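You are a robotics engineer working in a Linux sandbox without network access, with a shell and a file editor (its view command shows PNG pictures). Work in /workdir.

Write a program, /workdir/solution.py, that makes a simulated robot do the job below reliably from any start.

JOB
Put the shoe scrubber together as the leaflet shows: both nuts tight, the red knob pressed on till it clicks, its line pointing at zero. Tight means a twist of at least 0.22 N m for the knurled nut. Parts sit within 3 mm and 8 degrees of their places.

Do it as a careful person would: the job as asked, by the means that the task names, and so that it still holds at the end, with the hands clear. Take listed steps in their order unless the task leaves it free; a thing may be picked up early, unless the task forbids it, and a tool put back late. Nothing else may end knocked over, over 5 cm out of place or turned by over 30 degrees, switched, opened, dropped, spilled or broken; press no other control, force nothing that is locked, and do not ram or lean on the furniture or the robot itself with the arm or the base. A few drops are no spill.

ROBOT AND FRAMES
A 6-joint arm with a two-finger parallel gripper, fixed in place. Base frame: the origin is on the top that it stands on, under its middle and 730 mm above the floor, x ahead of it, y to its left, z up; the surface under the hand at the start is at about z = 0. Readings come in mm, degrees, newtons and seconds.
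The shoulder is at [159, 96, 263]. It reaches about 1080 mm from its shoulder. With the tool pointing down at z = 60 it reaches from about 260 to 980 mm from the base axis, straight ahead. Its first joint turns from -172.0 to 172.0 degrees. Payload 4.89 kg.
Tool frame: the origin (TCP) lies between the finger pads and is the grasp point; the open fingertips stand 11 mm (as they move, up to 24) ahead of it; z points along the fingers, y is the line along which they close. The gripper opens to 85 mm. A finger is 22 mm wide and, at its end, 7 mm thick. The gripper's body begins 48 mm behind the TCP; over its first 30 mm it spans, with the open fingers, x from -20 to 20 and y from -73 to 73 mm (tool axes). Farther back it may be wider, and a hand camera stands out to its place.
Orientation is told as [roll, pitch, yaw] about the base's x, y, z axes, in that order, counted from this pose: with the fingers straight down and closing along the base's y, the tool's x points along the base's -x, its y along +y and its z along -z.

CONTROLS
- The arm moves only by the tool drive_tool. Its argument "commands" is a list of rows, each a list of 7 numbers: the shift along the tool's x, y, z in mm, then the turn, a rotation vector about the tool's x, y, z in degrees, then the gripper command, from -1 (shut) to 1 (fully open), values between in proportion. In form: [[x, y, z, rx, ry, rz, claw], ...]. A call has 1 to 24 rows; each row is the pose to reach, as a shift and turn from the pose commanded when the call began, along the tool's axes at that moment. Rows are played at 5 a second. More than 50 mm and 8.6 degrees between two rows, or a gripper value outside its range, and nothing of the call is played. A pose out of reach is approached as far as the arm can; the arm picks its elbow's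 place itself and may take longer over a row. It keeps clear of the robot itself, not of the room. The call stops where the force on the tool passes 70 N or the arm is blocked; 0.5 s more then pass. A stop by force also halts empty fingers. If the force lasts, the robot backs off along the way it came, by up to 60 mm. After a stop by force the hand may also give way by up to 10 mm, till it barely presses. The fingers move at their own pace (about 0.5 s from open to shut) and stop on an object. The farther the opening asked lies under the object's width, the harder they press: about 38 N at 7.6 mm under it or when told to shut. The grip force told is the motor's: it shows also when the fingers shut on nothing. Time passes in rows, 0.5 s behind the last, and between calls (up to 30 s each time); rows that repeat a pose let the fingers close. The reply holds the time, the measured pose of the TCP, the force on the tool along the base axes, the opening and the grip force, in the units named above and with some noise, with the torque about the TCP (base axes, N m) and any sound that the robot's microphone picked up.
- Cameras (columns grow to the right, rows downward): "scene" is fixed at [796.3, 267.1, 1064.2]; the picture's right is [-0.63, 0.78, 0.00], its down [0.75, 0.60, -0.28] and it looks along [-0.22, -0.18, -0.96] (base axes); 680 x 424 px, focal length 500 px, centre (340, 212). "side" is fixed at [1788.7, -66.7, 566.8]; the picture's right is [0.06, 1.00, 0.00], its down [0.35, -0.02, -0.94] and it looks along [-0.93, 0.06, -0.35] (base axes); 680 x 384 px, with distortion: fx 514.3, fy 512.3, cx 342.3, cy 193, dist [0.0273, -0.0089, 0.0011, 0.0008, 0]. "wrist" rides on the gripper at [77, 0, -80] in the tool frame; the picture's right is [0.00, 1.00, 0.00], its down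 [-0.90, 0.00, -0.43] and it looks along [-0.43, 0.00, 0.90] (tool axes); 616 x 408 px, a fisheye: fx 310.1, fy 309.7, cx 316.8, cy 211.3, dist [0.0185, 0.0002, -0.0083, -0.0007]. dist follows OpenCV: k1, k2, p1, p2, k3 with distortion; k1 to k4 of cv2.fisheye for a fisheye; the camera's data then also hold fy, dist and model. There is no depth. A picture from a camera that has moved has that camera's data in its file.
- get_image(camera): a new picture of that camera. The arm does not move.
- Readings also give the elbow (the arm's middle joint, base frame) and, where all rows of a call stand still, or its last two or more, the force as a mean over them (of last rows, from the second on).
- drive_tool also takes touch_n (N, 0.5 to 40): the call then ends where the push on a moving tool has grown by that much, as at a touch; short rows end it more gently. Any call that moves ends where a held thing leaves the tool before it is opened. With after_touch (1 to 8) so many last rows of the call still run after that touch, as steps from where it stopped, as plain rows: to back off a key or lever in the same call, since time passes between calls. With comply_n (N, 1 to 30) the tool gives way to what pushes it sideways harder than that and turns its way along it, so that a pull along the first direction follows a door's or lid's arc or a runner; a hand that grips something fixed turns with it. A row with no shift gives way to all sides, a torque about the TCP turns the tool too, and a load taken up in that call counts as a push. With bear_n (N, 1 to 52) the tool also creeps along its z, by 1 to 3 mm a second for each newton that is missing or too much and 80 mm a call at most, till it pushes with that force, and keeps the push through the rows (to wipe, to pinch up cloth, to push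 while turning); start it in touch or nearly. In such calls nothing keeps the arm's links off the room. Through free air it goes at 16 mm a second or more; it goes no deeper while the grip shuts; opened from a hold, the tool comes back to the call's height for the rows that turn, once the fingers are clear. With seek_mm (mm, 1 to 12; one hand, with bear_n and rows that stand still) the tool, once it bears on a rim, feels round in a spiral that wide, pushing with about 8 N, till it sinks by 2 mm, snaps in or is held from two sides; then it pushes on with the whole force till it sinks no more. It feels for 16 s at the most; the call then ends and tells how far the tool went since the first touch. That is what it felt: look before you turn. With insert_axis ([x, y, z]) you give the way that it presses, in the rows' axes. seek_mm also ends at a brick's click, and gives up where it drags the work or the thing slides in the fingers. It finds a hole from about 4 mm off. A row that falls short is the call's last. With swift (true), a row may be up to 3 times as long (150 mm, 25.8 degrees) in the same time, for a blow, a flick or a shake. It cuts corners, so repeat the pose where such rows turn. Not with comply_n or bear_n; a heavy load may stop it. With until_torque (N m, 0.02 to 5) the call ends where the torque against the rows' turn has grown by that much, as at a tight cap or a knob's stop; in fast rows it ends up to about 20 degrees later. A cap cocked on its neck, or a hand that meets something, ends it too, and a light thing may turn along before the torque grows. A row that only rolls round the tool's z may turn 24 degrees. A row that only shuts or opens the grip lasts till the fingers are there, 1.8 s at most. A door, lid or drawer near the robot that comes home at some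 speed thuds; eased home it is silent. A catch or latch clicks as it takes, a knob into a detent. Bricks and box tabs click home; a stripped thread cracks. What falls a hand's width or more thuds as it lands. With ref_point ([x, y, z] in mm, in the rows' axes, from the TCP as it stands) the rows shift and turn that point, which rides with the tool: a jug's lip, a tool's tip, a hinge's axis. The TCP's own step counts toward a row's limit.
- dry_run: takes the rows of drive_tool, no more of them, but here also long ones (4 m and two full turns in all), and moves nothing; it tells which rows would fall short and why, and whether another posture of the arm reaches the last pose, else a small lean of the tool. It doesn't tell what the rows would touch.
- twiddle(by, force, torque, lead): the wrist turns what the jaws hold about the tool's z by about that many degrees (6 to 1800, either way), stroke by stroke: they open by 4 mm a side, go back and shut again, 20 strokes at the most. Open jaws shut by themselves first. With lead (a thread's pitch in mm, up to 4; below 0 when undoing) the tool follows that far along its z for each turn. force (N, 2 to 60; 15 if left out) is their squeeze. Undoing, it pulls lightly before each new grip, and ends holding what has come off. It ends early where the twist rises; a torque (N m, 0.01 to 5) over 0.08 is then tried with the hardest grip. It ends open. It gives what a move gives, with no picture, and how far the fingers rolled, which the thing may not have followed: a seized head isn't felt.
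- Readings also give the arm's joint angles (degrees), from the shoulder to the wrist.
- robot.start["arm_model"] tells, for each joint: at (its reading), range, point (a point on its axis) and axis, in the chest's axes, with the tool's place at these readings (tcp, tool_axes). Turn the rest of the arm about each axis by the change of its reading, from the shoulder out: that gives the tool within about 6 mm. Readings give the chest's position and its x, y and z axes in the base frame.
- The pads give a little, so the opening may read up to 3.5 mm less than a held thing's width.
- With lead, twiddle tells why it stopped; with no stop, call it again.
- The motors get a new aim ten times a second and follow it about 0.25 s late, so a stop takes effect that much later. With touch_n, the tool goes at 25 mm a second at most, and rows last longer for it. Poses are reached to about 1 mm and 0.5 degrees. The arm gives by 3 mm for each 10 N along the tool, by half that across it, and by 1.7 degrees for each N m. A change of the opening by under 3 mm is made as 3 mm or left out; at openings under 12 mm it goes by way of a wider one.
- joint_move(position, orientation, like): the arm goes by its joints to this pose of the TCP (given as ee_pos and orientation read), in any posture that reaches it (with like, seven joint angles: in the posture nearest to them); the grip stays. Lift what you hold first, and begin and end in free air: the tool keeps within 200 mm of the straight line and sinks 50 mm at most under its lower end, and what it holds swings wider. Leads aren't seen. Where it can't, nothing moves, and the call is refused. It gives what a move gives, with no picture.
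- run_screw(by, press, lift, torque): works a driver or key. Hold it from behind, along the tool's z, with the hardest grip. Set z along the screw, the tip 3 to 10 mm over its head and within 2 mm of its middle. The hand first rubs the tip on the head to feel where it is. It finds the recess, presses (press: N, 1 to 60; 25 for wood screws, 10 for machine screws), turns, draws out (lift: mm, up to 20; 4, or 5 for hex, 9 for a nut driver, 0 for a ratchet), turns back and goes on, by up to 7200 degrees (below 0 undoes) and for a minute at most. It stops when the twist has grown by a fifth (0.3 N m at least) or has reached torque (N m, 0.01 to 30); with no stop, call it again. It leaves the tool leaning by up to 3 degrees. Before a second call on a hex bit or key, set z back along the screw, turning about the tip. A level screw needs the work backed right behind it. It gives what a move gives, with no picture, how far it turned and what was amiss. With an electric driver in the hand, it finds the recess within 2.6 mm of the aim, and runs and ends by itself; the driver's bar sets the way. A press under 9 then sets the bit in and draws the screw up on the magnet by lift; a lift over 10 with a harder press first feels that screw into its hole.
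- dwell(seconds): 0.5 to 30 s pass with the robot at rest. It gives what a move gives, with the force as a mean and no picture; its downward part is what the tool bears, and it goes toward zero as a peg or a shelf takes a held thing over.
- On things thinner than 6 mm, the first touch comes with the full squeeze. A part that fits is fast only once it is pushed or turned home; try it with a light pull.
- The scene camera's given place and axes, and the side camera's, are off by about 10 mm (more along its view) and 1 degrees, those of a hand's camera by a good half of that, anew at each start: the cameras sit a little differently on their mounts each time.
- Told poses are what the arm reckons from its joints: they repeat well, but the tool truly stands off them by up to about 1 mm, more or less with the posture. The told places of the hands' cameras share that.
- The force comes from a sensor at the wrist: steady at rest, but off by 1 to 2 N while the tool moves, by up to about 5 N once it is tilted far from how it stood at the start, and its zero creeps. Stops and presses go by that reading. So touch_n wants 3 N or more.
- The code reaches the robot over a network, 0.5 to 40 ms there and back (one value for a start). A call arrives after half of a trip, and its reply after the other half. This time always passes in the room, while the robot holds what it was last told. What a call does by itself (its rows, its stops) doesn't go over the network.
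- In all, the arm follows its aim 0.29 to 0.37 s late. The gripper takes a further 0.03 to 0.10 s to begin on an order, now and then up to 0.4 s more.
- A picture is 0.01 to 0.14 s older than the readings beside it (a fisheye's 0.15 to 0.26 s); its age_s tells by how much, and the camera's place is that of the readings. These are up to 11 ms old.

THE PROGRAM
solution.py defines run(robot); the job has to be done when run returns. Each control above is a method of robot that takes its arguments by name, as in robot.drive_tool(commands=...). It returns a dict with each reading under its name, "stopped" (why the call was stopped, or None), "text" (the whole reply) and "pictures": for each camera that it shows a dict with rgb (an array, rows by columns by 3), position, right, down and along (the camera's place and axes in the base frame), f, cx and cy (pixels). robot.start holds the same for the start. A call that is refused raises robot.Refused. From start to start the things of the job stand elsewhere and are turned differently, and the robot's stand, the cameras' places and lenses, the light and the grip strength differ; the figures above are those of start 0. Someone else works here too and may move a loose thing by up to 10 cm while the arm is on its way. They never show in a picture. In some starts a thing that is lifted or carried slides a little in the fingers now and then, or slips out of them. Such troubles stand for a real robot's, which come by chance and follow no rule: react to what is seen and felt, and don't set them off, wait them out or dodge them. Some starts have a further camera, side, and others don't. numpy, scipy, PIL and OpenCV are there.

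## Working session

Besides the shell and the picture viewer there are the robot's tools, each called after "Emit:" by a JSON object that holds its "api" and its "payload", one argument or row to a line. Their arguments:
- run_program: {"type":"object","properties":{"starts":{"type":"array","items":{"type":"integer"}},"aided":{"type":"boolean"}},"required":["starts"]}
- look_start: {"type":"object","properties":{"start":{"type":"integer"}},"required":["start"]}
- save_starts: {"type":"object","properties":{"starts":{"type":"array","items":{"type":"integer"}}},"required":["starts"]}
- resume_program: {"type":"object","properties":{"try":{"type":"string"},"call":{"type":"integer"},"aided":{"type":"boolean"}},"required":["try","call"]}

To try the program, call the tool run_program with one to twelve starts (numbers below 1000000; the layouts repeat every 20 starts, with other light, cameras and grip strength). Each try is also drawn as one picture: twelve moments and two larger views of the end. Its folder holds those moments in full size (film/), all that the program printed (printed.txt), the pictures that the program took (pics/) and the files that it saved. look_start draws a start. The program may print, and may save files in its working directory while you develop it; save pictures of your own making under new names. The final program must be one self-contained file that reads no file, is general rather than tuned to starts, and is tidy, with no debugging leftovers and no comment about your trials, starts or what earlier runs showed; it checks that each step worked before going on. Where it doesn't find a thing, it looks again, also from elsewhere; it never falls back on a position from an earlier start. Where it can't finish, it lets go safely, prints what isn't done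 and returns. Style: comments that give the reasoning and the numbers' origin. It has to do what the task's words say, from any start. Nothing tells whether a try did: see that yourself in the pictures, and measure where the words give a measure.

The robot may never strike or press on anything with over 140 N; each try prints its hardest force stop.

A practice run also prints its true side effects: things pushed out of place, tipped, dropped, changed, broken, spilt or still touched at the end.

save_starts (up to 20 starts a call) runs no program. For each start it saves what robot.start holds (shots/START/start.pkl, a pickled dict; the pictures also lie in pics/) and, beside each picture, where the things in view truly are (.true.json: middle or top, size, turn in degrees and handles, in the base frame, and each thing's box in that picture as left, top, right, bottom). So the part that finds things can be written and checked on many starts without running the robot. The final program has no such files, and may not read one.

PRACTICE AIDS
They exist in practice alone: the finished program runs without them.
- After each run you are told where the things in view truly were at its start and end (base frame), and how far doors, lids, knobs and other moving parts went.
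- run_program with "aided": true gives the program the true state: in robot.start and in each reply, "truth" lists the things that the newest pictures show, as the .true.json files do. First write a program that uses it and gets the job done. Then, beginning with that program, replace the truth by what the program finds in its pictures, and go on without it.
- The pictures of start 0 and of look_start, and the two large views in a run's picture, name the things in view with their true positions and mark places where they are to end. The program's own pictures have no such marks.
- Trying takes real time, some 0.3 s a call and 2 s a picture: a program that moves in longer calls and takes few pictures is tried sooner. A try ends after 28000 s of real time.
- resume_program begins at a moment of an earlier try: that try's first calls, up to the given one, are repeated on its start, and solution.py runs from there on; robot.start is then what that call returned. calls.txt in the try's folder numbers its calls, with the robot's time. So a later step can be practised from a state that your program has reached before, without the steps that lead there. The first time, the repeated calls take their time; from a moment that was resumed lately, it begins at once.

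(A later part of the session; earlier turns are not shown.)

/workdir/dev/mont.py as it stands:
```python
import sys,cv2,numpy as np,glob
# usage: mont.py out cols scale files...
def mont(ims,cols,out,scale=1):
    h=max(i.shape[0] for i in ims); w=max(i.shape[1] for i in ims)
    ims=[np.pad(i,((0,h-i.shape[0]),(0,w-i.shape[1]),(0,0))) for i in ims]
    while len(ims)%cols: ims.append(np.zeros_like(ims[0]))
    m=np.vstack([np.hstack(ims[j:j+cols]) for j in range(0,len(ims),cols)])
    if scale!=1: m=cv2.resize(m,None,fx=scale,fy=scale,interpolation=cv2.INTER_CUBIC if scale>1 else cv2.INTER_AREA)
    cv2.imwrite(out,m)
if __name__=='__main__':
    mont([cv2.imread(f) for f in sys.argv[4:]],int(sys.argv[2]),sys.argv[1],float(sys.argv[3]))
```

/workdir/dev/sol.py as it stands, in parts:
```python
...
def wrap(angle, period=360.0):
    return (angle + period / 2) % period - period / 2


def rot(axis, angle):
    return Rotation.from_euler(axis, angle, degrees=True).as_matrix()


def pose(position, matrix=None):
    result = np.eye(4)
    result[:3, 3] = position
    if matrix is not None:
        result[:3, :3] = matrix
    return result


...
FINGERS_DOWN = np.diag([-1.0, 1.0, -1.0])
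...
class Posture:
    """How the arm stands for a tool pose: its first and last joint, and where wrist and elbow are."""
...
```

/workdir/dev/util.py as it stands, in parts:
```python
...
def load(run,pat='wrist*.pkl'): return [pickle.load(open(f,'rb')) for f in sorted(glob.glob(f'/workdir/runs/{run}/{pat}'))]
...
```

Emit:
{"api": "run_program", "payload": {
  "starts": [182,188,175,179,178,176,184,180,185,183],
  "aided": true
}}

```text
start 182: the program ran to its end; ended at 1118 s after 507 calls; force stops 0; side effects: none; picture: runs/029_start182/film.png
truly, at the start (base frame, mm): scrubber base middle [312.0, -489.0, 82.0], turned -11.0 degrees; seal collar middle [314.0, -693.0, 11.0], turned -78.0 degrees; blue brush disc middle [341.0, -102.0, 17.0], turned -71.0 degrees; yellow brush disc middle [253.0, -220.0, 17.0], turned -91.0 degrees; white brush disc middle [410.0, -707.0, 17.0], turned -68.0 degrees; seal collar middle [239.0, -695.0, 11.0], turned -103.0 degrees; blue brush disc middle [413.0, -813.0, 17.0], turned -103.0 degrees; yellow brush disc middle [354.0, -207.0, 17.0], turned -78.0 degrees; white brush disc middle [239.0, -115.0, 17.0], turned -105.0 degrees; splash guard middle [439.0, -143.0, 59.0], turned -83.0 degrees; soap cup middle [318.0, -836.0, 27.0], turned -88.0 degrees; knurled nut middle [316.0, -765.0, 15.0], turned -88.0 degrees; knurled nut middle [241.0, -767.0, 15.0], turned -88.0 degrees; speed knob middle [224.0, -862.0, 14.0], turned 76.0 degrees
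truly, at the end (base frame, mm): scrubber base middle [312.0, -488.0, 82.0], turned -11.0 degrees; blue brush disc middle [339.0, -508.0, 85.0], turned -99.0 degrees; yellow brush disc middle [339.0, -508.0, 111.0], turned -101.0 degrees; white brush disc middle [211.0, -482.0, 137.0], turned -102.0 degrees; seal collar middle [339.0, -508.0, 65.0], turned -103.0 degrees; blue brush disc middle [211.0, -482.0, 85.0], turned -104.0 degrees; yellow brush disc middle [211.0, -483.0, 111.0], turned -101.0 degrees; white brush disc middle [339.0, -507.0, 137.0], turned -101.0 degrees; splash guard middle [290.0, -420.0, 113.0], turned -11.0 degrees; soap cup middle [443.0, -471.0, 81.0], turned 171.0 degrees; knurled nut middle [211.0, -482.0, 161.0], turned -102.0 degrees; knurled nut middle [339.0, -507.0, 161.0], turned -93.0 degrees; speed knob middle [426.0, -551.0, 70.0], turned -10.0 degrees; shoe scrubber leaflet middle [640.0, -524.0, 133.0], turned -89.0 degrees; dark parts tray middle [334.0, -762.0, 6.0], turned -88.0 degrees
Attempt 1: the yellow brush disc is not where it was.
The shoe scrubber is put together.

start 188: the program ran to its end; ended at 1142 s after 534 calls; force stops 0; side effects: none; picture: runs/029_start188/film.png
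truly, at the start (base frame, mm): scrubber base middle [610.0, 18.0, 82.0], turned 62.0 degrees; seal collar middle [403.0, 196.0, 11.0], turned 148.0 degrees; blue brush disc middle [849.0, -274.0, 17.0], turned 139.0 degrees; yellow brush disc middle [868.0, -128.0, 17.0], turned 119.0 degrees; white brush disc middle [326.0, 136.0, 17.0], turned 158.0 degrees; seal collar middle [454.0, 251.0, 11.0], turned 123.0 degrees; blue brush disc middle [248.0, 208.0, 17.0], turned 123.0 degrees; yellow brush disc middle [786.0, -189.0, 17.0], turned 132.0 degrees; white brush disc middle [931.0, -213.0, 17.0], turned 105.0 degrees; splash guard middle [744.0, -287.0, 59.0], turned 127.0 degrees; soap cup middle [297.0, 292.0, 27.0], turned 138.0 degrees; knurled nut middle [350.0, 244.0, 15.0], turned 138.0 degrees; knurled nut middle [537.0, 426.0, 11.0], turned 81.0 degrees; speed knob middle [457.0, 404.0, 10.0], turned 57.0 degrees; dark parts tray middle [339.0, 230.0, 6.0], turned 138.0 degrees; shoe scrubber leaflet middle [332.0, -190.0, 133.0], turned 123.0 degrees
truly, at the end (base frame, mm): scrubber base middle [610.0, 18.0, 82.0], turned 62.0 degrees; seal collar middle [575.0, -76.0, 65.0], turned 152.0 degrees; blue brush disc middle [636.0, 38.0, 85.0], turned 150.0 degrees; yellow brush disc middle [636.0, 38.0, 111.0], turned 152.0 degrees; white brush disc middle [636.0, 39.0, 137.0], turned 152.0 degrees; seal collar middle [636.0, 39.0, 65.0], turned 64.0 degrees; blue brush disc middle [575.0, -76.0, 85.0], turned 62.0 degrees; yellow brush disc middle [575.0, -77.0, 111.0], turned 153.0 degrees; white brush disc middle [575.0, -77.0, 137.0], turned 64.0 degrees; splash guard middle [539.0, 17.0, 113.0], turned -118.0 degrees; soap cup middle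 [631.0, 148.0, 81.0], turned -10.0 degrees; knurled nut middle [636.0, 38.0, 161.0], turned 129.0 degrees; knurled nut middle [575.0, -77.0, 161.0], turned 16.0 degrees; speed knob middle [703.0, 110.0, 70.0], turned 60.0 degrees; shoe scrubber leaflet middle [332.0, -190.0, 133.0], turned 123.0 degrees
Attempt 1: the yellow brush disc is not where it was.
The shoe scrubber is put together.

start 175: the program ran to its end; ended at 1129 s after 546 calls; force stops 0; side effects: none; picture: runs/029_start175/film.png
truly, at the start (base frame, mm): scrubber base middle [167.0, -517.0, 82.0], turned -25.0 degrees; seal collar middle [267.0, -740.0, 11.0], turned -80.0 degrees; blue brush disc middle [295.0, -148.0, 17.0], turned -76.0 degrees; yellow brush disc middle [197.0, -258.0, 17.0], turned -96.0 degrees; white brush disc middle [363.0, -757.0, 17.0], turned -70.0 degrees; seal collar middle [192.0, -740.0, 11.0], turned -105.0 degrees; blue brush disc middle [363.0, -863.0, 17.0], turned -105.0 degrees; yellow brush disc middle [299.0, -254.0, 17.0], turned -83.0 degrees; white brush disc middle [193.0, -152.0, 17.0], turned -110.0 degrees; splash guard middle [389.0, -198.0, 59.0], turned -88.0 degrees; soap cup middle [267.0, -883.0, 27.0], turned -90.0 degrees; knurled nut middle [267.0, -812.0, 15.0], turned -90.0 degrees; knurled nut middle [167.0, -853.0, 15.0], turned 45.0 degrees; speed knob middle [35.0, -888.0, 10.0], turned 16.0 degrees; shoe scrubber leaflet middle [565.0, -596.0, 133.0], turned -82.0 degrees; pink t-shirt middle [599.0, -136.0, 46.0], its own corners (two of the hem, then the upper outer ends) [[697.0, -179.0, 2.0], [665.0, -160.0, 2.0], [695.0, -97.0, 31.0], [694.0, -110.0, 4.0]], the middle of its top edge [540.0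, -115.0, 79.0], 12% lying open
truly, at the end (base frame, mm): scrubber base middle [167.0, -516.0, 82.0], turned -26.0 degrees; seal collar middle [71.0, -485.0, 65.0], turned -25.0 degrees; blue brush disc middle [188.0, -542.0, 85.0], turned -118.0 degrees; yellow brush disc middle [188.0, -542.0, 111.0], turned -115.0 degrees; white brush disc middle [71.0, -486.0, 137.0], turned -114.0 degrees; seal collar middle [188.0, -542.0, 65.0], turned -118.0 degrees; blue brush disc middle [71.0, -485.0, 85.0], turned -116.0 degrees; yellow brush disc middle [71.0, -485.0, 111.0], turned -116.0 degrees; white brush disc middle [188.0, -542.0, 137.0], turned 155.0 degrees; splash guard middle [162.0, -445.0, 113.0], turned -26.0 degrees; soap cup middle [298.0, -532.0, 81.0], turned 154.0 degrees; knurled nut middle [71.0, -486.0, 161.0], turned -120.0 degrees; knurled nut middle [188.0, -542.0, 161.0], turned 45.0 degrees; speed knob middle [262.0, -606.0, 70.0], turned -26.0 degrees
The shoe scrubber is put together.

start 179: the program ran to its end; ended at 51 s after 43 calls; force stops 0; side effects: none; picture: runs/029_start179/film.png
truly, at the start (base frame, mm): scrubber base middle [625.0, 72.0, 82.0], turned -58.0 degrees; seal collar middle [418.0, 195.0, 11.0], turned 145.0 degrees; blue brush disc middle [855.0, -270.0, 17.0], turned 146.0 degrees; yellow brush disc middle [854.0, -123.0, 17.0], turned 126.0 degrees; white brush disc middle [338.0, 139.0, 17.0], turned 155.0 degrees; seal collar middle [471.0, 248.0, 11.0], turned 120.0 degrees; blue brush disc middle [263.0, 214.0, 17.0], turned 120.0 degrees; yellow brush disc middle [781.0, -194.0, 17.0], turned 139.0 degrees; white brush disc middle [928.0, -199.0, 17.0], turned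 112.0 degrees; splash guard middle [752.0, -296.0, 59.0], turned 134.0 degrees; soap cup middle [317.0, 296.0, 27.0], turned 135.0 degrees; knurled nut middle [367.0, 246.0, 15.0], turned 135.0 degrees; knurled nut middle [433.0, 317.0, 15.0], turned -52.0 degrees; speed knob middle [384.0, 468.0, 10.0], turned -72.0 degrees
truly, at the end (base frame, mm): scrubber base middle [625.0, 72.0, 82.0], turned -58.0 degrees; seal collar middle [418.0, 195.0, 11.0], turned 145.0 degrees; blue brush disc middle [855.0, -270.0, 17.0], turned 146.0 degrees; yellow brush disc middle [854.0, -123.0, 17.0], turned 126.0 degrees; white brush disc middle [338.0, 139.0, 17.0], turned 155.0 degrees; seal collar middle [471.0, 248.0, 11.0], turned 120.0 degrees; blue brush disc middle [263.0, 214.0, 17.0], turned 120.0 degrees; yellow brush disc middle [781.0, -194.0, 17.0], turned 139.0 degrees; white brush disc middle [928.0, -199.0, 17.0], turned 112.0 degrees; splash guard middle [752.0, -296.0, 59.0], turned 134.0 degrees; soap cup middle [317.0, 296.0, 27.0], turned 135.0 degrees; knurled nut middle [367.0, 246.0, 15.0], turned 135.0 degrees; knurled nut middle [433.0, 317.0, 15.0], turned -52.0 degrees; speed knob middle [384.0, 468.0, 10.0], turned -72.0 degrees; dark parts tray middle [355.0, 231.0, 6.0], turned 135.0 degrees
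Attempt 1: the arm was held up on its way.
Attempt 2: the arm was held up on its way.
Attempt 3: the arm was held up on its way.
Attempt 4: the arm was held up on its way.
Attempt 5: the arm was held up on its way.
Attempt 6: the arm was held up on its way.
Attempt 7: the arm was held up on its way.
Attempt 8: the arm was held up on its way.
Stopped, as 8 attempts failed. Not done: seal collar, seal collar, blue brush disc, blue brush disc, yellow brush disc, yellow brush disc, white brush disc, white brush disc, knurled nut, knurled nut, splash guard, speed knob, soap cup.
The hand could not be drawn clear: the arm was held up on its way.

start 178: the program ran to its end; ended at 1617 s after 749 calls; force stops 0; side effects: none; picture: runs/029_start178/film.png
truly, at the start (base frame, mm): scrubber base middle [324.0, 39.0, 82.0], turned -8.0 degrees; seal collar middle [317.0, -190.0, 11.0], turned -80.0 degrees; blue brush disc middle [346.0, 460.0, 17.0], turned -79.0 degrees; yellow brush disc middle [243.0, 355.0, 17.0], turned -99.0 degrees; white brush disc middle [413.0, -207.0, 17.0], turned -70.0 degrees; seal collar middle [242.0, -190.0, 11.0], turned -105.0 degrees; blue brush disc middle [413.0, -313.0, 17.0], turned -105.0 degrees; yellow brush disc middle [345.0, 354.0, 17.0], turned -86.0 degrees; white brush disc middle [244.0, 461.0, 17.0], turned -113.0 degrees; splash guard middle [437.0, 406.0, 59.0], turned -91.0 degrees; soap cup middle [317.0, -333.0, 27.0], turned -90.0 degrees; knurled nut middle [317.0, -262.0, 15.0], turned -90.0 degrees; knurled nut middle [242.0, -262.0, 15.0], turned -90.0 degrees; speed knob middle [102.0, -309.0, 10.0], turned 166.0 degrees; pink t-shirt middle [649.0, 414.0, 46.0], its own corners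 (two of the hem, then the upper outer ends) [[747.0, 371.0, 2.0], [715.0, 390.0, 2.0], [745.0, 453.0, 31.0], [744.0, 440.0, 4.0]], the middle of its top edge [590.0, 435.0, 79.0], 12% lying open; shoe scrubber leaflet middle [650.0, 30.0, 133.0], turned -93.0 degrees
truly, at the end (base frame, mm): scrubber base middle [362.0, 47.0, 82.0], turned -7.0 degrees; seal collar middle [261.0, 46.0, 65.0], turned -96.0 degrees; blue brush disc middle [390.0, 30.0, 85.0], turned -93.0 degrees; yellow brush disc middle [260.0, 45.0, 111.0], turned 172.0 degrees; white brush disc middle [261.0, 46.0, 137.0], turned -7.0 degrees; seal collar middle [390.0, 30.0, 65.0], turned -7.0 degrees; blue brush disc middle [261.0, 46.0, 85.0], turned -96.0 degrees; yellow brush disc middle [390.0, 30.0, 111.0], turned -96.0 degrees; white brush disc middle [390.0, 30.0, 137.0], turned 174.0 degrees; splash guard middle [335.0, 113.0, 113.0], turned 173.0 degrees; soap cup middle [490.0, 73.0, 81.0], turned 174.0 degrees; knurled nut middle [261.0, 45.0, 161.0], turned 58.0 degrees; knurled nut middle [390.0, 30.0, 161.0], turned -49.0 degrees; speed knob middle [480.0, -7.0, 70.0], turned -7.0 degrees; shoe scrubber leaflet middle [650.0, 30.0, 133.0], turned -93.0 degrees
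The shoe scrubber is put together.

start 176: the program ran to its end; ended at 1114 s after 502 calls; force stops 0; side effects: none; picture: runs/029_start176/film.png
truly, at the start (base frame, mm): scrubber base middle [515.0, 524.0, 82.0], turned 58.0 degrees; seal collar middle [261.0, 428.0, 11.0], turned -170.0 degrees; blue brush disc middle [900.0, 401.0, 17.0], turned -167.0 degrees; yellow brush disc middle [793.0, 502.0, 17.0], turned 173.0 degrees; white brush disc middle [243.0, 332.0, 17.0], turned -160.0 degrees; seal collar middle [261.0, 503.0, 11.0], turned 165.0 degrees; blue brush disc middle [137.0, 333.0, 17.0], turned 165.0 degrees; yellow brush disc middle [794.0, 400.0, 17.0], turned -174.0 degrees; white brush disc middle [899.0, 503.0, 17.0], turned 159.0 degrees; splash guard middle [848.0, 309.0, 59.0], turned -179.0 degrees; soap cup middle [118.0, 429.0, 27.0], turned 180.0 degrees; knurled nut middle [189.0, 429.0, 15.0], turned 180.0 degrees; knurled nut middle [166.0, 564.0, 13.0], turned -10.0 degrees; speed knob middle [115.0, 680.0, 10.0], turned 73.0 degrees; shoe scrubber leaflet middle [467.0, 110.0, 133.0], turned -169.0 degrees; dark parts tray middle [191.0, 411.0, 6.0], turned 180.0 degrees
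truly, at the end (base frame, mm): scrubber base middle [514.0, 524.0, 82.0], turned 58.0 degrees; seal collar middle [473.0, 431.0, 65.0], turned 149.0 degrees; blue brush disc middle [542.0, 542.0, 85.0], turned 146.0 degrees; yellow brush disc middle [473.0, 431.0, 111.0], turned 148.0 degrees; white brush disc middle [542.0, 542.0, 137.0], turned -123.0 degrees; seal collar middle [542.0, 542.0, 65.0], turned 146.0 degrees; blue brush disc middle [473.0, 431.0, 85.0], turned 147.0 degrees; yellow brush disc middle [542.0, 542.0, 111.0], turned -122.0 degrees; white brush disc middle [473.0, 431.0, 137.0], turned 147.0 degrees; splash guard middle [443.0, 527.0, 113.0], turned -122.0 degrees; soap cup middle [544.0, 650.0, 81.0], turned 16.0 degrees; knurled nut middle [542.0, 542.0, 161.0], turned -178.0 degrees; knurled nut middle [473.0, 431.0, 161.0], turned -58.0 degrees; speed knob middle [614.0, 608.0, 70.0], turned 57.0 degrees
Attempt 1: the speed knob is not where it was.
The shoe scrubber is put together.

start 184: the program ran to its end; ended at 1145 s after 522 calls; force stops 0; side effects: none; picture: runs/029_start184/film.png
truly, at the start (base frame, mm): scrubber base middle [621.0, 55.0, 82.0], turned 42.0 degrees; seal collar middle [383.0, 226.0, 11.0], turned 148.0 degrees; blue brush disc middle [820.0, -243.0, 17.0], turned 140.0 degrees; yellow brush disc middle [835.0, -97.0, 17.0], turned 120.0 degrees; white brush disc middle [307.0, 165.0, 17.0], turned 158.0 degrees; seal collar middle [433.0, 282.0, 11.0], turned 123.0 degrees; blue brush disc middle [228.0, 236.0, 17.0], turned 123.0 degrees; yellow brush disc middle [755.0, -159.0, 17.0], turned 133.0 degrees; white brush disc middle [900.0, -180.0, 17.0], turned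 106.0 degrees; splash guard middle [715.0, -258.0, 59.0], turned 128.0 degrees; soap cup middle [276.0, 321.0, 27.0], turned 138.0 degrees; knurled nut middle [330.0, 273.0, 15.0], turned 138.0 degrees; knurled nut middle [379.0, 329.0, 15.0], turned 138.0 degrees; speed knob middle [457.0, 433.0, 10.0], turned -171.0 degrees; shoe scrubber leaflet middle [345.0, -193.0, 133.0], turned 125.0 degrees
truly, at the end (base frame, mm): scrubber base middle [620.0, 55.0, 82.0], turned 42.0 degrees; seal collar middle [652.0, 64.0, 65.0], turned 131.0 degrees; blue brush disc middle [652.0, 64.0, 85.0], turned -137.0 degrees; yellow brush disc middle [652.0, 64.0, 111.0], turned 133.0 degrees; white brush disc middle [555.0, -22.0, 137.0], turned 132.0 degrees; seal collar middle [555.0, -22.0, 65.0], turned 130.0 degrees; blue brush disc middle [555.0, -22.0, 85.0], turned 43.0 degrees; yellow brush disc middle [555.0, -23.0, 111.0], turned 132.0 degrees; white brush disc middle [651.0, 64.0, 137.0], turned 131.0 degrees; splash guard middle [553.0, 78.0, 113.0], turned -138.0 degrees; soap cup middle [685.0, 168.0, 81.0], turned -15.0 degrees; knurled nut middle [652.0, 64.0, 161.0], turned 104.0 degrees; knurled nut middle [555.0, -22.0, 161.0], turned 73.0 degrees; speed knob middle [739.0, 107.0, 70.0], turned 43.0 degrees; shoe scrubber leaflet middle [345.0, -193.0, 133.0], turned 125.0 degrees; dark brush tray middle [803.0, -189.0, 9.0], turned 128.0 degrees
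Attempt 1: the knurled nut is not where it was.
The shoe scrubber is put together.

start 180: the program ran to its end; ended at 1065 s after 486 calls; force stops 0; side effects: none; picture: runs/029_start180/film.png
truly, at the start (base frame, mm): scrubber base middle [563.0, 67.0, 82.0], turned 59.0 degrees; seal collar middle [401.0, 193.0, 11.0], turned 135.0 degrees; blue brush disc middle [817.0, -221.0, 17.0], turned 150.0 degrees; yellow brush disc middle [807.0, -75.0, 17.0], turned 130.0 degrees; white brush disc middle [312.0, 152.0, 17.0], turned 145.0 degrees; seal collar middle [474.0, 235.0, 11.0], turned -11.0 degrees; blue brush disc middle [252.0, 239.0, 17.0], turned 110.0 degrees; yellow brush disc middle [739.0, -150.0, 17.0], turned 143.0 degrees; white brush disc middle [886.0, -146.0, 17.0], turned 116.0 degrees; splash guard middle [716.0, -254.0, 59.0], turned 138.0 degrees; soap cup middle [319.0, 311.0, 27.0], turned 125.0 degrees; knurled nut middle [360.0, 252.0, 15.0], turned 125.0 degrees; knurled nut middle [414.0, 340.0, 15.0], turned 62.0 degrees; speed knob middle [374.0, 422.0, 10.0], turned 152.0 degrees; pink t-shirt middle [610.0, -467.0, 46.0], its own corners (two of the hem, then the upper outer ends) [[511.0, -506.0, 2.0], [546.0, -497.0, 2.0], [570.0, -563.0, 31.0], [561.0, -553.0, 4.0]], the middle of its top edge [667.0, -440.0, 79.0], 12% lying open; shoe scrubber leaflet middle [335.0, -169.0, 133.0], turned 141.0 degrees
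truly, at the end (base frame, mm): scrubber base middle [561.0, 67.0, 82.0], turned 59.0 degrees; blue brush disc middle [589.0, 86.0, 85.0], turned 150.0 degrees; yellow brush disc middle [589.0, 85.0, 111.0], turned 149.0 degrees; white brush disc middle [521.0, -25.0, 137.0], turned 147.0 degrees; blue brush disc middle [521.0, -26.0, 85.0], turned 60.0 degrees; yellow brush disc middle [521.0, -26.0, 111.0], turned 148.0 degrees; white brush disc middle [589.0, 85.0, 137.0], turned 148.0 degrees; splash guard middle [490.0, 69.0, 113.0], turned -121.0 degrees; soap cup middle [590.0, 195.0, 81.0], turned -27.0 degrees; knurled nut middle [521.0, -26.0, 161.0], turned 152.0 degrees; knurled nut middle [589.0, 85.0, 161.0], turned 16.0 degrees; speed knob middle [660.0, 152.0, 70.0], turned 59.0 degrees; shoe scrubber leaflet middle [335.0, -169.0, 133.0], turned 141.0 degrees; dark parts tray middle [346.0, 240.0, 6.0], turned 125.0 degrees
The shoe scrubber is put together.

start 185: the program ran to its end; ended at 1316 s after 628 calls; force stops 0; side effects: none; picture: runs/029_start185/film.png
truly, at the start (base frame, mm): scrubber base middle [617.0, 10.0, 82.0], turned -159.0 degrees; seal collar middle [419.0, 193.0, 11.0], turned 145.0 degrees; blue brush disc middle [877.0, -272.0, 17.0], turned 157.0 degrees; yellow brush disc middle [849.0, -127.0, 17.0], turned 137.0 degrees; white brush disc middle [339.0, 137.0, 17.0], turned 155.0 degrees; seal collar middle [489.0, 245.0, 11.0], turned 74.0 degrees; blue brush disc middle [264.0, 212.0, 17.0], turned 120.0 degrees; yellow brush disc middle [790.0, -211.0, 17.0], turned 150.0 degrees; white brush disc middle [936.0, -188.0, 17.0], turned 123.0 degrees; splash guard middle [781.0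, -316.0, 59.0], turned 145.0 degrees; soap cup middle [318.0, 294.0, 27.0], turned 135.0 degrees; knurled nut middle [368.0, 244.0, 15.0], turned 135.0 degrees; knurled nut middle [416.0, 346.0, 15.0], turned -14.0 degrees; speed knob middle [314.0, 394.0, 10.0], turned -42.0 degrees; shoe scrubber leaflet middle [362.0, -165.0, 133.0], turned 135.0 degrees; pink t-shirt middle [612.0, -468.0, 46.0], its own corners (two of the hem, then the upper outer ends) [[512.0, -508.0, 2.0], [548.0, -498.0, 2.0], [571.0, -565.0, 31.0], [562.0, -554.0, 4.0]], the middle of its top edge [668.0, -442.0, 79.0], 12% lying open
truly, at the end (base frame, mm): scrubber base middle [616.0, 10.0, 82.0], turned -159.0 degrees; seal collar middle [705.0, 58.0, 65.0], turned 108.0 degrees; blue brush disc middle [705.0, 59.0, 85.0], turned -162.0 degrees; yellow brush disc middle [584.0, 12.0, 111.0], turned 110.0 degrees; white brush disc middle [705.0, 59.0, 137.0], turned 109.0 degrees; seal collar middle [583.0, 13.0, 65.0], turned 21.0 degrees; blue brush disc middle [583.0, 12.0, 85.0], turned 110.0 degrees; yellow brush disc middle [705.0, 58.0, 111.0], turned -159.0 degrees; white brush disc middle [584.0, 12.0, 137.0], turned 110.0 degrees; splash guard middle [671.0, -36.0, 113.0], turned -159.0 degrees; soap cup middle [516.0, -73.0, 81.0], turned 122.0 degrees; knurled nut middle [583.0, 13.0, 161.0], turned 132.0 degrees; knurled nut middle [705.0, 58.0, 161.0], turned -57.0 degrees; speed knob middle [486.0, 4.0, 70.0], turned -159.0 degrees; shoe scrubber leaflet middle [362.0, -165.0, 133.0], turned 135.0 degrees
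The shoe scrubber is put together.

start 183: the program ran to its end; ended at 1152 s after 535 calls; force stops 0; side effects: none; picture: runs/029_start183/film.png
truly, at the start (base frame, mm): scrubber base middle [432.0, 440.0, 82.0], turned -92.0 degrees; seal collar middle [266.0, 429.0, 11.0], turned -169.0 degrees; blue brush disc middle [912.0, 428.0, 17.0], turned -155.0 degrees; yellow brush disc middle [785.0, 502.0, 17.0], turned -175.0 degrees; white brush disc middle [250.0, 332.0, 17.0], turned -159.0 degrees; seal collar middle [278.0, 508.0, 11.0], turned -96.0 degrees; blue brush disc middle [144.0, 331.0, 17.0], turned 166.0 degrees; yellow brush disc middle [808.0, 403.0, 17.0], turned -162.0 degrees; white brush disc middle [888.0, 527.0, 17.0], turned 171.0 degrees; splash guard middle [881.0, 326.0, 59.0], turned -167.0 degrees; soap cup middle [123.0, 427.0, 27.0], turned -179.0 degrees; knurled nut middle [194.0, 428.0, 15.0], turned -179.0 degrees; knurled nut middle [172.0, 591.0, 11.0], turned 105.0 degrees; speed knob middle [44.0, 558.0, 10.0], turned -55.0 degrees; shoe scrubber leaflet middle [384.0, 135.0, 133.0], turned 176.0 degrees; dark parts tray middle [196.0, 410.0, 6.0], turned -179.0 degrees
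truly, at the end (base frame, mm): scrubber base middle [431.0, 440.0, 82.0], turned -92.0 degrees; blue brush disc middle [416.0, 410.0, 85.0], turned -93.0 degrees; yellow brush disc middle [416.0, 410.0, 111.0], turned 178.0 degrees; white brush disc middle [421.0, 540.0, 137.0], turned 176.0 degrees; blue brush disc middle [420.0, 540.0, 85.0], turned 177.0 degrees; yellow brush disc middle [421.0, 540.0, 111.0], turned -91.0 degrees; white brush disc middle [416.0, 410.0, 137.0], turned 177.0 degrees; splash guard middle [495.0, 473.0, 113.0], turned -92.0 degrees; soap cup middle [469.0, 315.0, 81.0], turned -149.0 degrees; knurled nut middle [416.0, 410.0, 161.0], turned 175.0 degrees; knurled nut middle [421.0, 540.0, 161.0], turned 86.0 degrees; speed knob middle [387.0, 317.0, 70.0], turned -90.0 degrees; shoe scrubber leaflet middle [384.0, 135.0, 133.0], turned 176.0 degrees; dark parts tray middle [196.0, 410.0, 6.0], turned -179.0 degrees
Attempt 1: the white brush disc is not where it was.
The shoe scrubber is put together.
```

```bash
cd /workdir; cat runs/029_start179/log.txt | cut -c1-330 | head -70; python3 - <<'EOF'
import pickle
st=pickle.load(open('/workdir/shots/19/start.pkl','rb'))
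print({k:v for k,v in st.items() if k not in('pictures','arm_model','text')})
EOF
```

```text
  #1 drive 2  t 2.1 [307.5, 237.9, 453.5] [0.0, 0.0, 0.1] F [-0.39, -0.19, 0.17] Tz -0.02 w 85.0 0.0 j 20.9 3.3 -159.2  
  #2 PIC scene000
  #3 PIC wrist001
  #4 drive 19  t 6.1 [603.0, 114.7, 346.6] [-0.2, 0.2, -6.3] F [-0.5, -0.5, -0.1] Tz 0.0 w 85.0 0.0 j -1.9 35.8 -175.6  {'out of reach, approached as far as the arm can': 'row 14 (row 14: joint 4, 6 at its end (1 is at the shoulder); short by 12.0 mm and 1.0 degrees)'}
  #5 drive 6  t 8.1 [550.4, 197.2, 379.5] [-0.2, 0.0, -3.9] F [-0.7, -0.5, -0.5] Tz -0.01 w 85.0 0.1 j 7.3 31.1 -168.8  
TROUBLE the arm was held up on its way
  #6 drive 4  t 9.6 [550.5, 197.1, 379.4] [-0.2, -0.1, -3.8] F [-0.64, -0.45, -0.4] Tz -0.01 w 85.0 0.1 j 7.3 31.1 -168.8  
  #7 PIC scene002
  #8 PIC wrist003
  #9 drive 9  t 11.6 [602.7, 114.7, 346.1] [-0.2, 0.6, -6.4] F [-0.8, -0.1, 0.5] Tz -0.02 w 85.0 0.1 j -1.9 36.0 -175.6  {'out of reach, approached as far as the arm can': 'row 4 (row 4: joint 4, 6 at its end (1 is at the shoulder); short by 11.0 mm and 1.0 degrees)'}
  #10 drive 6  t 13.5 [550.5, 196.8, 378.6] [-0.3, -0.2, -4.0] F [-0.5, -0.8, -0.5] Tz -0.01 w 85.0 0.0 j 7.4 31.0 -168.7  
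TROUBLE the arm was held up on its way
  #11 drive 4  t 15.0 [550.1, 196.8, 378.8] [-0.3, -0.2, -4.0] F [-0.22, -1.01, -0.12] Tz -0.01 w 85.0 0.0 j 7.4 31.0 -168.7  
  #12 PIC scene004
  #13 PIC wrist005
  #14 drive 9  t 17.1 [599.4, 122.1, 349.2] [-0.2, 0.0, -5.7] F [-0.9, -0.3, 0.3] Tz 0.02 w 85.0 0.1 j -1.2 35.2 -175.4  {'out of reach, approached as far as the arm can': 'row 4 (row 4: joint 4, 6 at its end (1 is at the shoulder); short by 20.0 mm and 0.0 degrees)'}
  #15 drive 6  t 19.0 [549.6, 196.8, 379.3] [-0.4, -0.2, -4.0] F [-0.4, -0.2, -0.6] Tz -0.02 w 85.0 0.0 j 7.4 30.9 -168.6  
TROUBLE the arm was held up on its way
  #16 drive 4  t 20.5 [549.7, 196.6, 379.3] [-0.4, -0.1, -4.0] F [-0.5, -0.36, -0.65] Tz -0.01 w 85.0 0.1 j 7.4 31.0 -168.7  
  #17 PIC scene006
  #18 PIC wrist007
  #19 drive 9  t 22.5 [603.2, 115.4, 346.5] [-0.4, 0.5, -6.3] F [-0.6, -0.6, 0.1] Tz -0.01 w 85.0 0.1 j -1.8 36.1 -175.5  {'out of reach, approached as far as the arm can': 'row 4 (row 4: joint 4, 6 at its end (1 is at the shoulder); short by 11.0 mm and 1.0 degrees)'}
  #20 drive 6  t 24.5 [549.1, 196.4, 378.9] [-0.6, -0.3, -4.0] F [-0.6, -0.6, -0.2] Tz -0.01 w 85.0 0.0 j 7.4 30.8 -168.6  
TROUBLE the arm was held up on its way
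  #21 drive 4  t 26.0 [549.2, 196.3, 378.6] [-0.5, -0.3, -4.0] F [-0.52, -0.71, -0.13] Tz -0.01 w 85.0 0.1 j 7.4 30.8 -168.6  
  #22 PIC scene008
  #23 PIC wrist009
  #24 drive 9  t 28.0 [598.6, 121.7, 348.9] [-0.4, 0.5, -5.9] F [-0.4, 0.0, 0.0] Tz 0.01 w 85.0 0.0 j -1.2 35.5 -175.3  {'out of reach, approached as far as the arm can': 'row 4 (row 4: joint 4, 6 at its end (1 is at the shoulder); short by 20.0 mm and 0.0 degrees)'}
  #25 drive 6  t 29.9 [548.2, 196.3, 378.5] [-0.2, -0.6, -3.9] F [-0.1, -0.2, -0.3] Tz -0.02 w 85.0 0.1 j 7.3 30.4 -168.8  
TROUBLE the arm was held up on its way
  #26 drive 4  t 31.4 [548.3, 196.2, 378.5] [-0.2, -0.6, -3.9] F [-0.08, -0.1, -0.31] Tz -0.02 w 85.0 0.0 j 7.3 30.4 -168.8  
  #27 PIC scene010
  #28 PIC wrist011
  #29 drive 9  t 33.5 [598.8, 121.5, 350.0] [-0.3, 0.0, -5.9] F [-1.0, -0.5, 0.1] Tz 0.0 w 85.0 0.0 j -1.2 35.1 -175.3  {'out of reach, approached as far as the arm can': 'row 4 (row 4: joint 4, 6 at its end (1 is at the shoulder); short by 20.0 mm and 0.0 degrees)'}
  #30 drive 6  t 35.4 [547.6, 196.3, 378.6] [-0.4, -0.5, -3.7] F [-0.7, -0.3, 0.2] Tz -0.04 w 85.0 0.0 j 7.4 30.4 -168.9  
TROUBLE the arm was held up on its way
  #31 drive 4  t 36.9 [547.7, 196.1, 378.6] [-0.3, -0.5, -3.8] F [-0.78, -0.16, 0.14] Tz -0.04 w 85.0 0.0 j 7.3 30.4 -168.9  
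  #32 PIC scene012
  #33 PIC wrist013
  #34 drive 9  t 39.0 [598.4, 122.6, 349.3] [-0.5, 0.1, -5.6] F [-0.5, -0.6, 0.2] Tz -0.01 w 85.0 0.1 j -1.0 35.2 -175.4  {'out of reach, approached as far as the arm can': 'row 4 (row 4: joint 4, 6 at its end (1 is at the shoulder); short by 20.0 mm and 0.0 degrees)'}
  #35 drive 6  t 40.9 [547.5, 195.3, 378.8] [-0.2, -0.4, -3.9] F [-0.5, -0.4, -0.2] Tz -0.02 w 85.0 0.1 j 7.2 30.3 -169.0  
TROUBLE the arm was held up on its way
  #36 drive 4  t 42.4 [547.6, 195.2, 378.7] [-0.1, -0.4, -3.9] F [-0.63, -0.48, -0.19] Tz -0.03 w 85.0 0.0 j 7.1 30.3 -169.0  
  #37 PIC scene014
  #38 PIC wrist015
  #39 drive 9  t 44.4 [597.4, 122.0, 350.2] [-0.2, 0.1, -5.9] F [-0.4, -0.5, 0.0] Tz 0.0 w 85.0 0.1 j -1.2 35.0 -175.3  {'out of reach, approached as far as the arm can': 'row 4 (row 4: joint 4, 6 at its end (1 is at the shoulder); short by 20.0 mm and 0.0 degrees)'}
  #40 drive 6  t 46.4 [548.2, 195.4, 378.6] [-0.3, -0.3, -4.0] F [-0.7, -0.7, 0.2] Tz -0.01 w 85.0 0.1 j 7.2 30.5 -168.8  
TROUBLE the arm was held up on its way
  #41 drive 4  t 47.9 [548.3, 195.2, 378.5] [-0.3, -0.3, -4.0] F [-0.5, -0.57, 0.11] Tz 0.0 w 85.0 0.0 j 7.2 30.5 -168.8  
  #42 drive 9  t 49.4 [598.6, 121.9, 348.9] [-0.1, 0.3, -5.8] F [-0.4, -0.2, 0.5] Tz -0.02 w 85.0 0.1 j -1.2 35.3 -175.4  {'out of reach, approached as far as the arm can': 'row 4 (row 4: joint 4, 6 at its end (1 is at the shoulder); short by 21.0 mm and 0.0 degrees)'}
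  #43 drive 6  t 51.3 [547.4, 194.8, 378.4] [-0.5, -0.4, -4.0] F [-0.4, -0.3, 0.0] Tz -0.01 w 85.0 0.0 j 7.3 30.4 -168.7  
{'stopped': None, 'time': 0.0, 'ee_pos': [559.9, 29.8, 284.5], 'orientation': [0.0, 0.0, -0.1], 'force': [0.0, 0.0, 0.0], 'wrist_torque': [0.0, 0.0, 0.0], 'width': 85.1, 'finger_force': 0.1, 'joint angles': [-12.2, 3.6, 0.0, 110.6, 114.2, 90.0, -12.1], 'elbow': [85.8, 2.0, 687.0], 'chest position': [-1.9, 1.1, 263.1], 'chest axes': [[1.0, -0.0006, 0.0], [0.0006, 1.0, 0.0], [0.0, 0.0, 1.0]]}
```

View /workdir/runs/029_start179/film.png

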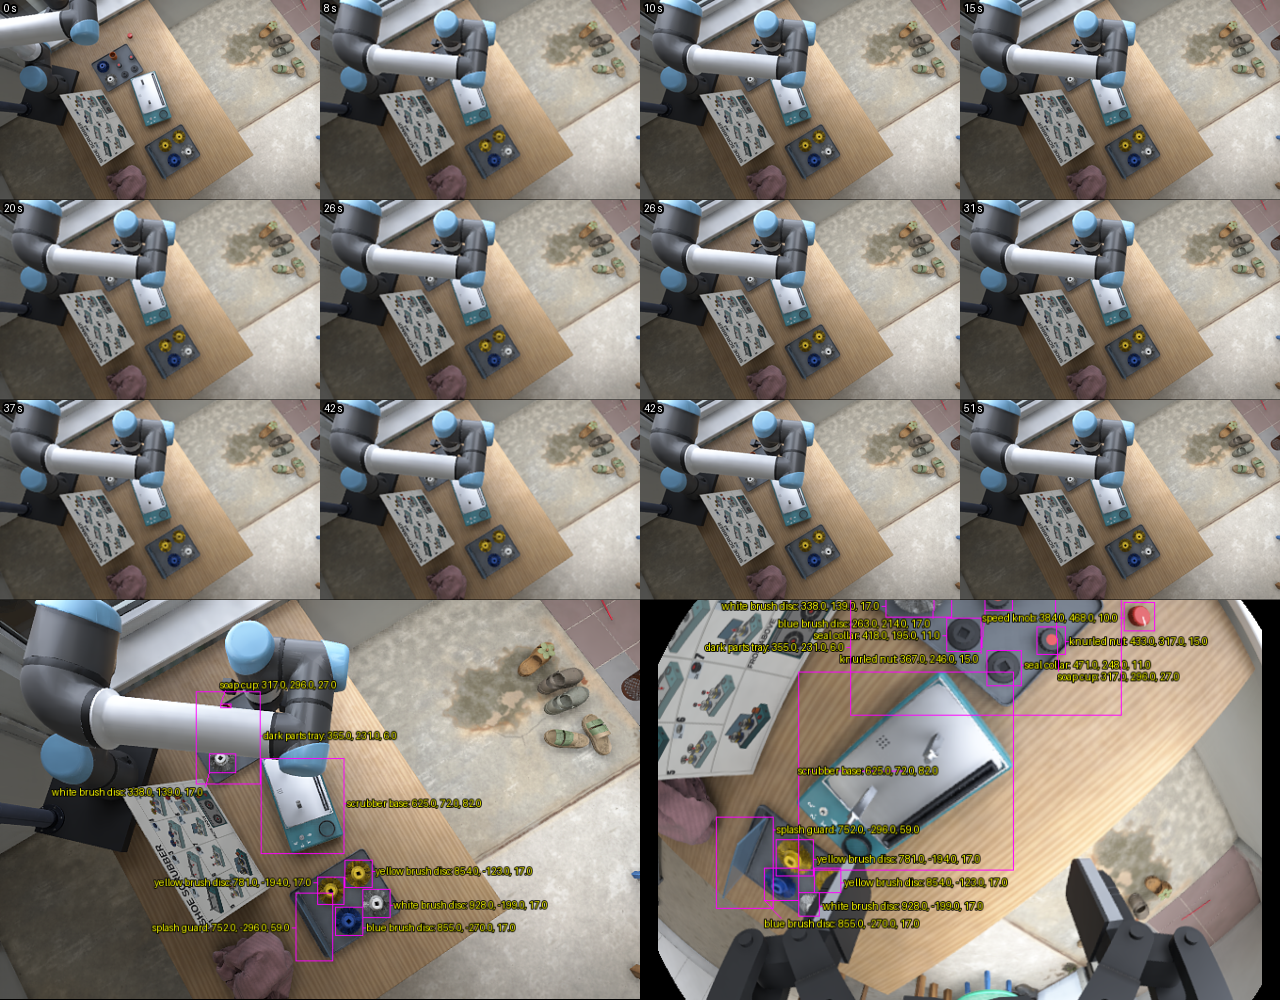

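```bash
cd /workdir; cat > dev/post.py <<'EOF'
import sys; sys.path.insert(0,'/workdir/dev')
from util import *
import os
for s in sorted(map(int,os.listdir('/workdir/shots'))):
    if len(sys.argv)>1 and s<int(sys.argv[1]): continue
    st=pickle.load(open(f'/workdir/shots/{s}/start.pkl','rb'))
    P=Posture(pose(st['ee_pos'],rot('xyz',st['orientation'])@FINGERS_DOWN)); j=st['joint angles']
    odd=abs(wrap(P.last-j[6]))>10 or abs(P.first-j[0])>5
    if odd or len(sys.argv)>2: print(s,s%20,st['ee_pos'],st['orientation'],j,'model',round(P.first,1),round(P.last,1),'ODD' if odd else '')
EOF
cd dev; python3 post.py 0 all; python3 - <<'EOF'
import pickle
st=pickle.load(open('/workdir/shots/19/start.pkl','rb'))
print(st['arm_model'])
EOF
```

```text
0 0 [496.6, -260.0, 265.9] [0.0, 0.0, 0.1] [-46.1, 5.9, 0.0, 111.2, 117.0, 90.0, -46.1] model -46.0 -46.1 
1 1 [453.0, -140.6, 364.8] [0.0, 0.0, 0.0] [-38.5, -11.9, 0.0, 112.5, 100.6, 90.0, -38.5] model -38.4 -38.4 
2 2 [585.7, -153.8, 369.5] [0.0, 0.0, 0.0] [-30.5, 6.2, 0.0, 94.6, 100.8, 90.0, -30.5] model -30.4 -30.4 
3 3 [188.0, 528.7, 326.4] [0.1, 0.0, -0.1] [62.2, 7.2, 0.0, 100.0, 107.3, 90.0, 62.3] model 62.1 62.2 
4 4 [698.9, -156.7, 350.8] [-0.1, -0.1, -0.1] [-25.5, 22.0, 0.0, 77.5, 99.6, 90.1, -25.5] model -25.5 -25.4 
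5 5 [623.1, -175.7, 277.0] [0.1, 0.0, 0.0] [-30.5, 15.8, 0.0, 97.2, 112.9, 89.9, -30.5] model -30.5 -30.5 
6 6 [470.6, 26.3, 282.0] [0.0, 0.0, -0.1] [-15.3, -9.5, 0.0, 123.2, 113.7, 90.0, -15.2] model -15.3 -15.2 
7 7 [-97.8, -769.5, 353.4] [0.0, 0.0, 0.0] [-111.4, 41.6, 0.0, 46.2, 87.8, 90.0, -111.4] model -111.4 -111.4 
8 8 [329.4, 341.6, 374.2] [0.0, 0.1, 0.0] [33.8, -9.8, 0.0, 109.5, 99.6, 89.9, 33.8] model 33.8 33.8 
9 9 [431.3, 51.3, 308.7] [0.2, 0.0, 0.1] [-13.2, -16.9, 0.0, 124.6, 107.7, 89.8, -13.4] model -13.2 -13.3 
10 10 [257.1, -413.8, 332.2] [0.1, 0.1, 0.0] [-81.5, -5.0, 0.0, 111.6, 106.6, 90.0, -81.5] model -81.5 -81.5 
11 11 [467.0, 37.5, 350.2] [0.0, 0.0, -0.2] [-13.8, -13.1, 0.0, 115.6, 102.5, 90.0, -13.7] model -13.8 -13.6 
12 12 [256.6, -374.8, 279.0] [0.0, 0.0, 0.1] [-80.8, -7.4, 0.0, 122.0, 114.6, 90.0, -80.8] model -80.8 -80.9 
13 13 [300.0, -512.9, 302.1] [0.0, 0.0, 0.0] [-78.6, 11.2, 0.0, 99.1, 110.3, 90.0, -78.6] model -78.6 -78.6 
14 14 [3.0, -472.1, 293.9] [0.0, 0.0, 0.0] [-113.3, -0.7, 0.0, 113.5, 112.8, 90.0, -113.3] model -113.2 -113.2 
15 15 [-78.8, -771.7, 360.6] [0.0, 0.0, 0.0] [-110.0, 41.4, 0.0, 45.6, 87.0, 90.0, -110.0] model -110.0 -110.0 
16 16 [595.0, 252.2, 276.4] [0.0, 0.1, 0.3] [12.1, 15.9, 0.0, 97.0, 112.9, 90.0, 11.9] model 12.2 11.9 
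17 17 [332.1, -484.2, 299.8] [0.0, 0.0, 0.0] [-74.6, 9.9, 0.0, 101.0, 110.9, 90.0, -74.7] model -74.6 -74.6 
18 18 [413.7, -122.1, 330.6] [0.0, 0.1, 0.0] [-40.0, -17.9, 0.0, 121.9, 103.9, 90.0, -40.0] model -40.0 -40.0 
19 19 [559.9, 29.8, 284.5] [0.0, 0.0, -0.1] [-12.2, 3.6, 0.0, 110.6, 114.2, 90.0, -12.1] model -12.1 -12.0 
20 0 [276.7, 271.6, 371.9] [0.0, 0.0, 0.0] [28.7, -23.4, 0.0, 119.1, 95.7, 90.0, 28.7] model 28.8 28.8 
21 1 [516.4, 46.6, 329.6] [0.0, 0.0, 0.0] [-11.3, -4.7, 0.0, 111.7, 107.1, 90.0, -11.3] model -11.1 -11.1 
22 2 [350.0, -361.0, 296.4] [0.0, 0.0, 0.1] [-68.0, -2.6, 0.0, 114.9, 112.3, 90.0, -68.2] model -68.0 -68.1 
23 3 [172.7, 533.8, 362.8] [0.0, -0.1, 0.0] [64.0, 6.2, 0.0, 95.6, 101.9, 90.1, 63.9] model 63.9 63.9 
24 4 [499.1, -317.8, 374.2] [0.0, 0.0, 0.0] [-50.2, 5.6, 0.0, 94.6, 100.3, 90.0, -50.2] model -50.2 -50.2 
25 5 [469.2, 72.4, 454.4] [0.0, 0.0, 0.0] [-9.0, -13.2, 0.0, 100.3, 87.2, 90.0, -9.0] model -8.7 -8.7 
26 6 [157.8, 472.7, 278.0] [0.0, 0.0, -0.1] [62.3, 1.4, 0.0, 113.9, 115.3, 90.0, 62.4] model 62.2 62.3 
27 7 [461.3, -412.7, 314.3] [0.0, 0.0, 0.0] [-59.3, 11.9, 0.0, 96.4, 108.3, 90.0, -59.3] model -59.2 -59.2 
28 8 [575.4, -208.5, 365.0] [0.0, 0.0, 0.1] [-36.0, 7.7, 0.0, 93.6, 101.4, 90.0, -36.1] model -36.0 -36.1 
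29 9 [491.9, -84.1, 365.1] [0.0, 0.0, 0.0] [-28.7, -8.9, 0.0, 110.0, 101.2, 90.0, -28.7] model -28.7 -28.7 
30 10 [385.1, -313.1, 343.2] [0.0, 0.0, 0.0] [-61.2, -6.5, 0.0, 111.3, 104.7, 90.0, -61.2] model -61.2 -61.2 
31 11 [95.4, 428.0, 308.2] [0.0, 0.1, -0.1] [67.1, -8.0, 0.0, 117.9, 109.9, 89.9, 67.2] model 67.1 67.2 
32 12 [-117.0, -766.9, 307.4] [-0.1, -0.1, -0.1] [-112.8, 42.0, 0.0, 52.3, 94.3, 89.9, -112.8] model -112.8 -112.7 
33 13 [132.4, -532.3, 330.5] [0.0, 0.0, 0.0] [-96.7, 6.0, 0.0, 100.7, 106.8, 90.0, -96.7] model -96.7 -96.7 
34 14 [470.3, -266.9, 356.6] [0.0, 0.0, -0.1] [-48.9, -1.5, 0.0, 104.7, 103.2, 90.0, -48.8] model -48.9 -48.8 
35 15 [-168.5, -757.1, 334.7] [0.0, 0.0, 0.0] [-116.5, 42.6, 0.0, 47.3, 89.9, 90.0, -116.6] model -116.5 -116.5 
36 16 [311.4, 425.9, 277.1] [0.0, 0.0, -0.1] [43.8, 3.1, 0.0, 112.3, 115.5, 90.0, 43.9] model 43.8 43.9 
37 17 [-186.9, -752.9, 356.5] [0.0, 0.0, 0.0] [-117.9, 43.0, 0.0, 43.4, 86.4, 90.0, -117.9] model -117.9 -117.9 
38 18 [430.5, 389.6, 303.4] [0.0, 0.1, -0.1] [32.0, 7.4, 0.0, 103.4, 110.6, 90.0, 32.1] model 32.0 32.1 
39 19 [555.5, -104.4, 347.1] [0.0, 0.0, 0.0] [-27.3, 1.5, 0.0, 103.1, 104.6, 90.0, -27.3] model -27.2 -27.2 
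{'at': [-12.16, 3.64, 0.0, 110.58, 114.21, 90.0, -12.12], 'range': [[-170.0, 170.0], [-95.0, 112.0], [0.0, 0.0], [2.0, 164.0], [-66.0, 273.0], [-170.0, 170.0], [-175.0, 175.0]], 'point': [[60.0, 0.0, 0.0], [89.1, 134.9, 0.0], [89.1, 134.9, 0.0], [87.8, 1.2, 424.2], [437.3, -74.2, 263.4], [464.1, 50.0, 263.4], [561.8, 28.9, 163.4]], 'axis': [[0.0, 0.0, 1.0], [0.2107, 0.9776, 0.0], [0.0, 0.0, 0.0], [0.2107, 0.9776, 0.0], [-0.2107, -0.9776, 0.0], [-0.9776, 0.2107, 0.0001], [-0.0001, 0.0, -1.0]], 'slides': [False, False, False, False, False, False, False], 'tcp': [561.8, 28.9, 21.3], 'tool_axes': [[-1.0, 0.0007, 0.0001], [0.0007, 1.0, 0.0], [-0.0001, 0.0, -1.0]]}
```

Emit:
{"api": "save_starts", "payload": {
  "starts": [179,200,201,202,203,204,205,206,207,208,209,210,211,212,213,214,215,216,217,218]
}}

```text
shots/179: start.pkl, pics/000_scene.true.json, pics/000_wrist.true.json, pics/000_side.true.json
shots/200: start.pkl, pics/000_scene.true.json, pics/000_wrist.true.json, pics/000_side.true.json
shots/201: start.pkl, pics/000_scene.true.json, pics/000_wrist.true.json, pics/000_side.true.json
shots/202: start.pkl, pics/000_scene.true.json, pics/000_wrist.true.json, pics/000_side.true.json
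shots/203: start.pkl, pics/000_scene.true.json, pics/000_wrist.true.json, pics/000_side.true.json
shots/204: start.pkl, pics/000_scene.true.json, pics/000_wrist.true.json, pics/000_side.true.json
shots/205: start.pkl, pics/000_scene.true.json, pics/000_wrist.true.json, pics/000_side.true.json
shots/206: start.pkl, pics/000_scene.true.json, pics/000_wrist.true.json, pics/000_side.true.json
shots/207: start.pkl, pics/000_scene.true.json, pics/000_wrist.true.json, pics/000_side.true.json
shots/208: start.pkl, pics/000_scene.true.json, pics/000_wrist.true.json, pics/000_side.true.json
shots/209: start.pkl, pics/000_scene.true.json, pics/000_wrist.true.json, pics/000_side.true.json
shots/210: start.pkl, pics/000_scene.true.json, pics/000_wrist.true.json, pics/000_side.true.json
shots/211: start.pkl, pics/000_scene.true.json, pics/000_wrist.true.json, pics/000_side.true.json
shots/212: start.pkl, pics/000_scene.true.json, pics/000_wrist.true.json, pics/000_side.true.json
shots/213: start.pkl, pics/000_scene.true.json, pics/000_wrist.true.json, pics/000_side.true.json
shots/214: start.pkl, pics/000_scene.true.json, pics/000_wrist.true.json, pics/000_side.true.json
shots/215: start.pkl, pics/000_scene.true.json, pics/000_wrist.true.json, pics/000_side.true.json
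shots/216: start.pkl, pics/000_scene.true.json, pics/000_wrist.true.json, pics/000_side.true.json
shots/217: start.pkl, pics/000_scene.true.json, pics/000_wrist.true.json, pics/000_side.true.json
shots/218: start.pkl, pics/000_scene.true.json, pics/000_wrist.true.json, pics/000_side.true.json
```

Emit:
{"api": "save_starts", "payload": {
  "starts": [219,220,221,222,223,224,225,226,227,228,229,230,231,232,233,234,235,236,237,238]
}}

```text
start 219: the simulator could not run this start; take another
shots/220: start.pkl, pics/000_scene.true.json, pics/000_wrist.true.json, pics/000_side.true.json
shots/221: start.pkl, pics/000_scene.true.json, pics/000_wrist.true.json, pics/000_side.true.json
shots/222: start.pkl, pics/000_scene.true.json, pics/000_wrist.true.json, pics/000_side.true.json
shots/223: start.pkl, pics/000_scene.true.json, pics/000_wrist.true.json, pics/000_side.true.json
shots/224: start.pkl, pics/000_scene.true.json, pics/000_wrist.true.json, pics/000_side.true.json
shots/225: start.pkl, pics/000_scene.true.json, pics/000_wrist.true.json, pics/000_side.true.json
shots/226: start.pkl, pics/000_scene.true.json, pics/000_wrist.true.json, pics/000_side.true.json
shots/227: start.pkl, pics/000_scene.true.json, pics/000_wrist.true.json, pics/000_side.true.json
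shots/228: start.pkl, pics/000_scene.true.json, pics/000_wrist.true.json, pics/000_side.true.json
shots/229: start.pkl, pics/000_scene.true.json, pics/000_wrist.true.json, pics/000_side.true.json
shots/230: start.pkl, pics/000_scene.true.json, pics/000_wrist.true.json, pics/000_side.true.json
shots/231: start.pkl, pics/000_scene.true.json, pics/000_wrist.true.json, pics/000_side.true.json
shots/232: start.pkl, pics/000_scene.true.json, pics/000_wrist.true.json, pics/000_side.true.json
shots/233: start.pkl, pics/000_scene.true.json, pics/000_wrist.true.json, pics/000_side.true.json
shots/234: start.pkl, pics/000_scene.true.json, pics/000_wrist.true.json, pics/000_side.true.json
shots/235: start.pkl, pics/000_scene.true.json, pics/000_wrist.true.json, pics/000_side.true.json
shots/236: start.pkl, pics/000_scene.true.json, pics/000_wrist.true.json, pics/000_side.true.json
shots/237: start.pkl, pics/000_scene.true.json, pics/000_wrist.true.json, pics/000_side.true.json
shots/238: start.pkl, pics/000_scene.true.json, pics/000_wrist.true.json, pics/000_side.true.json
```

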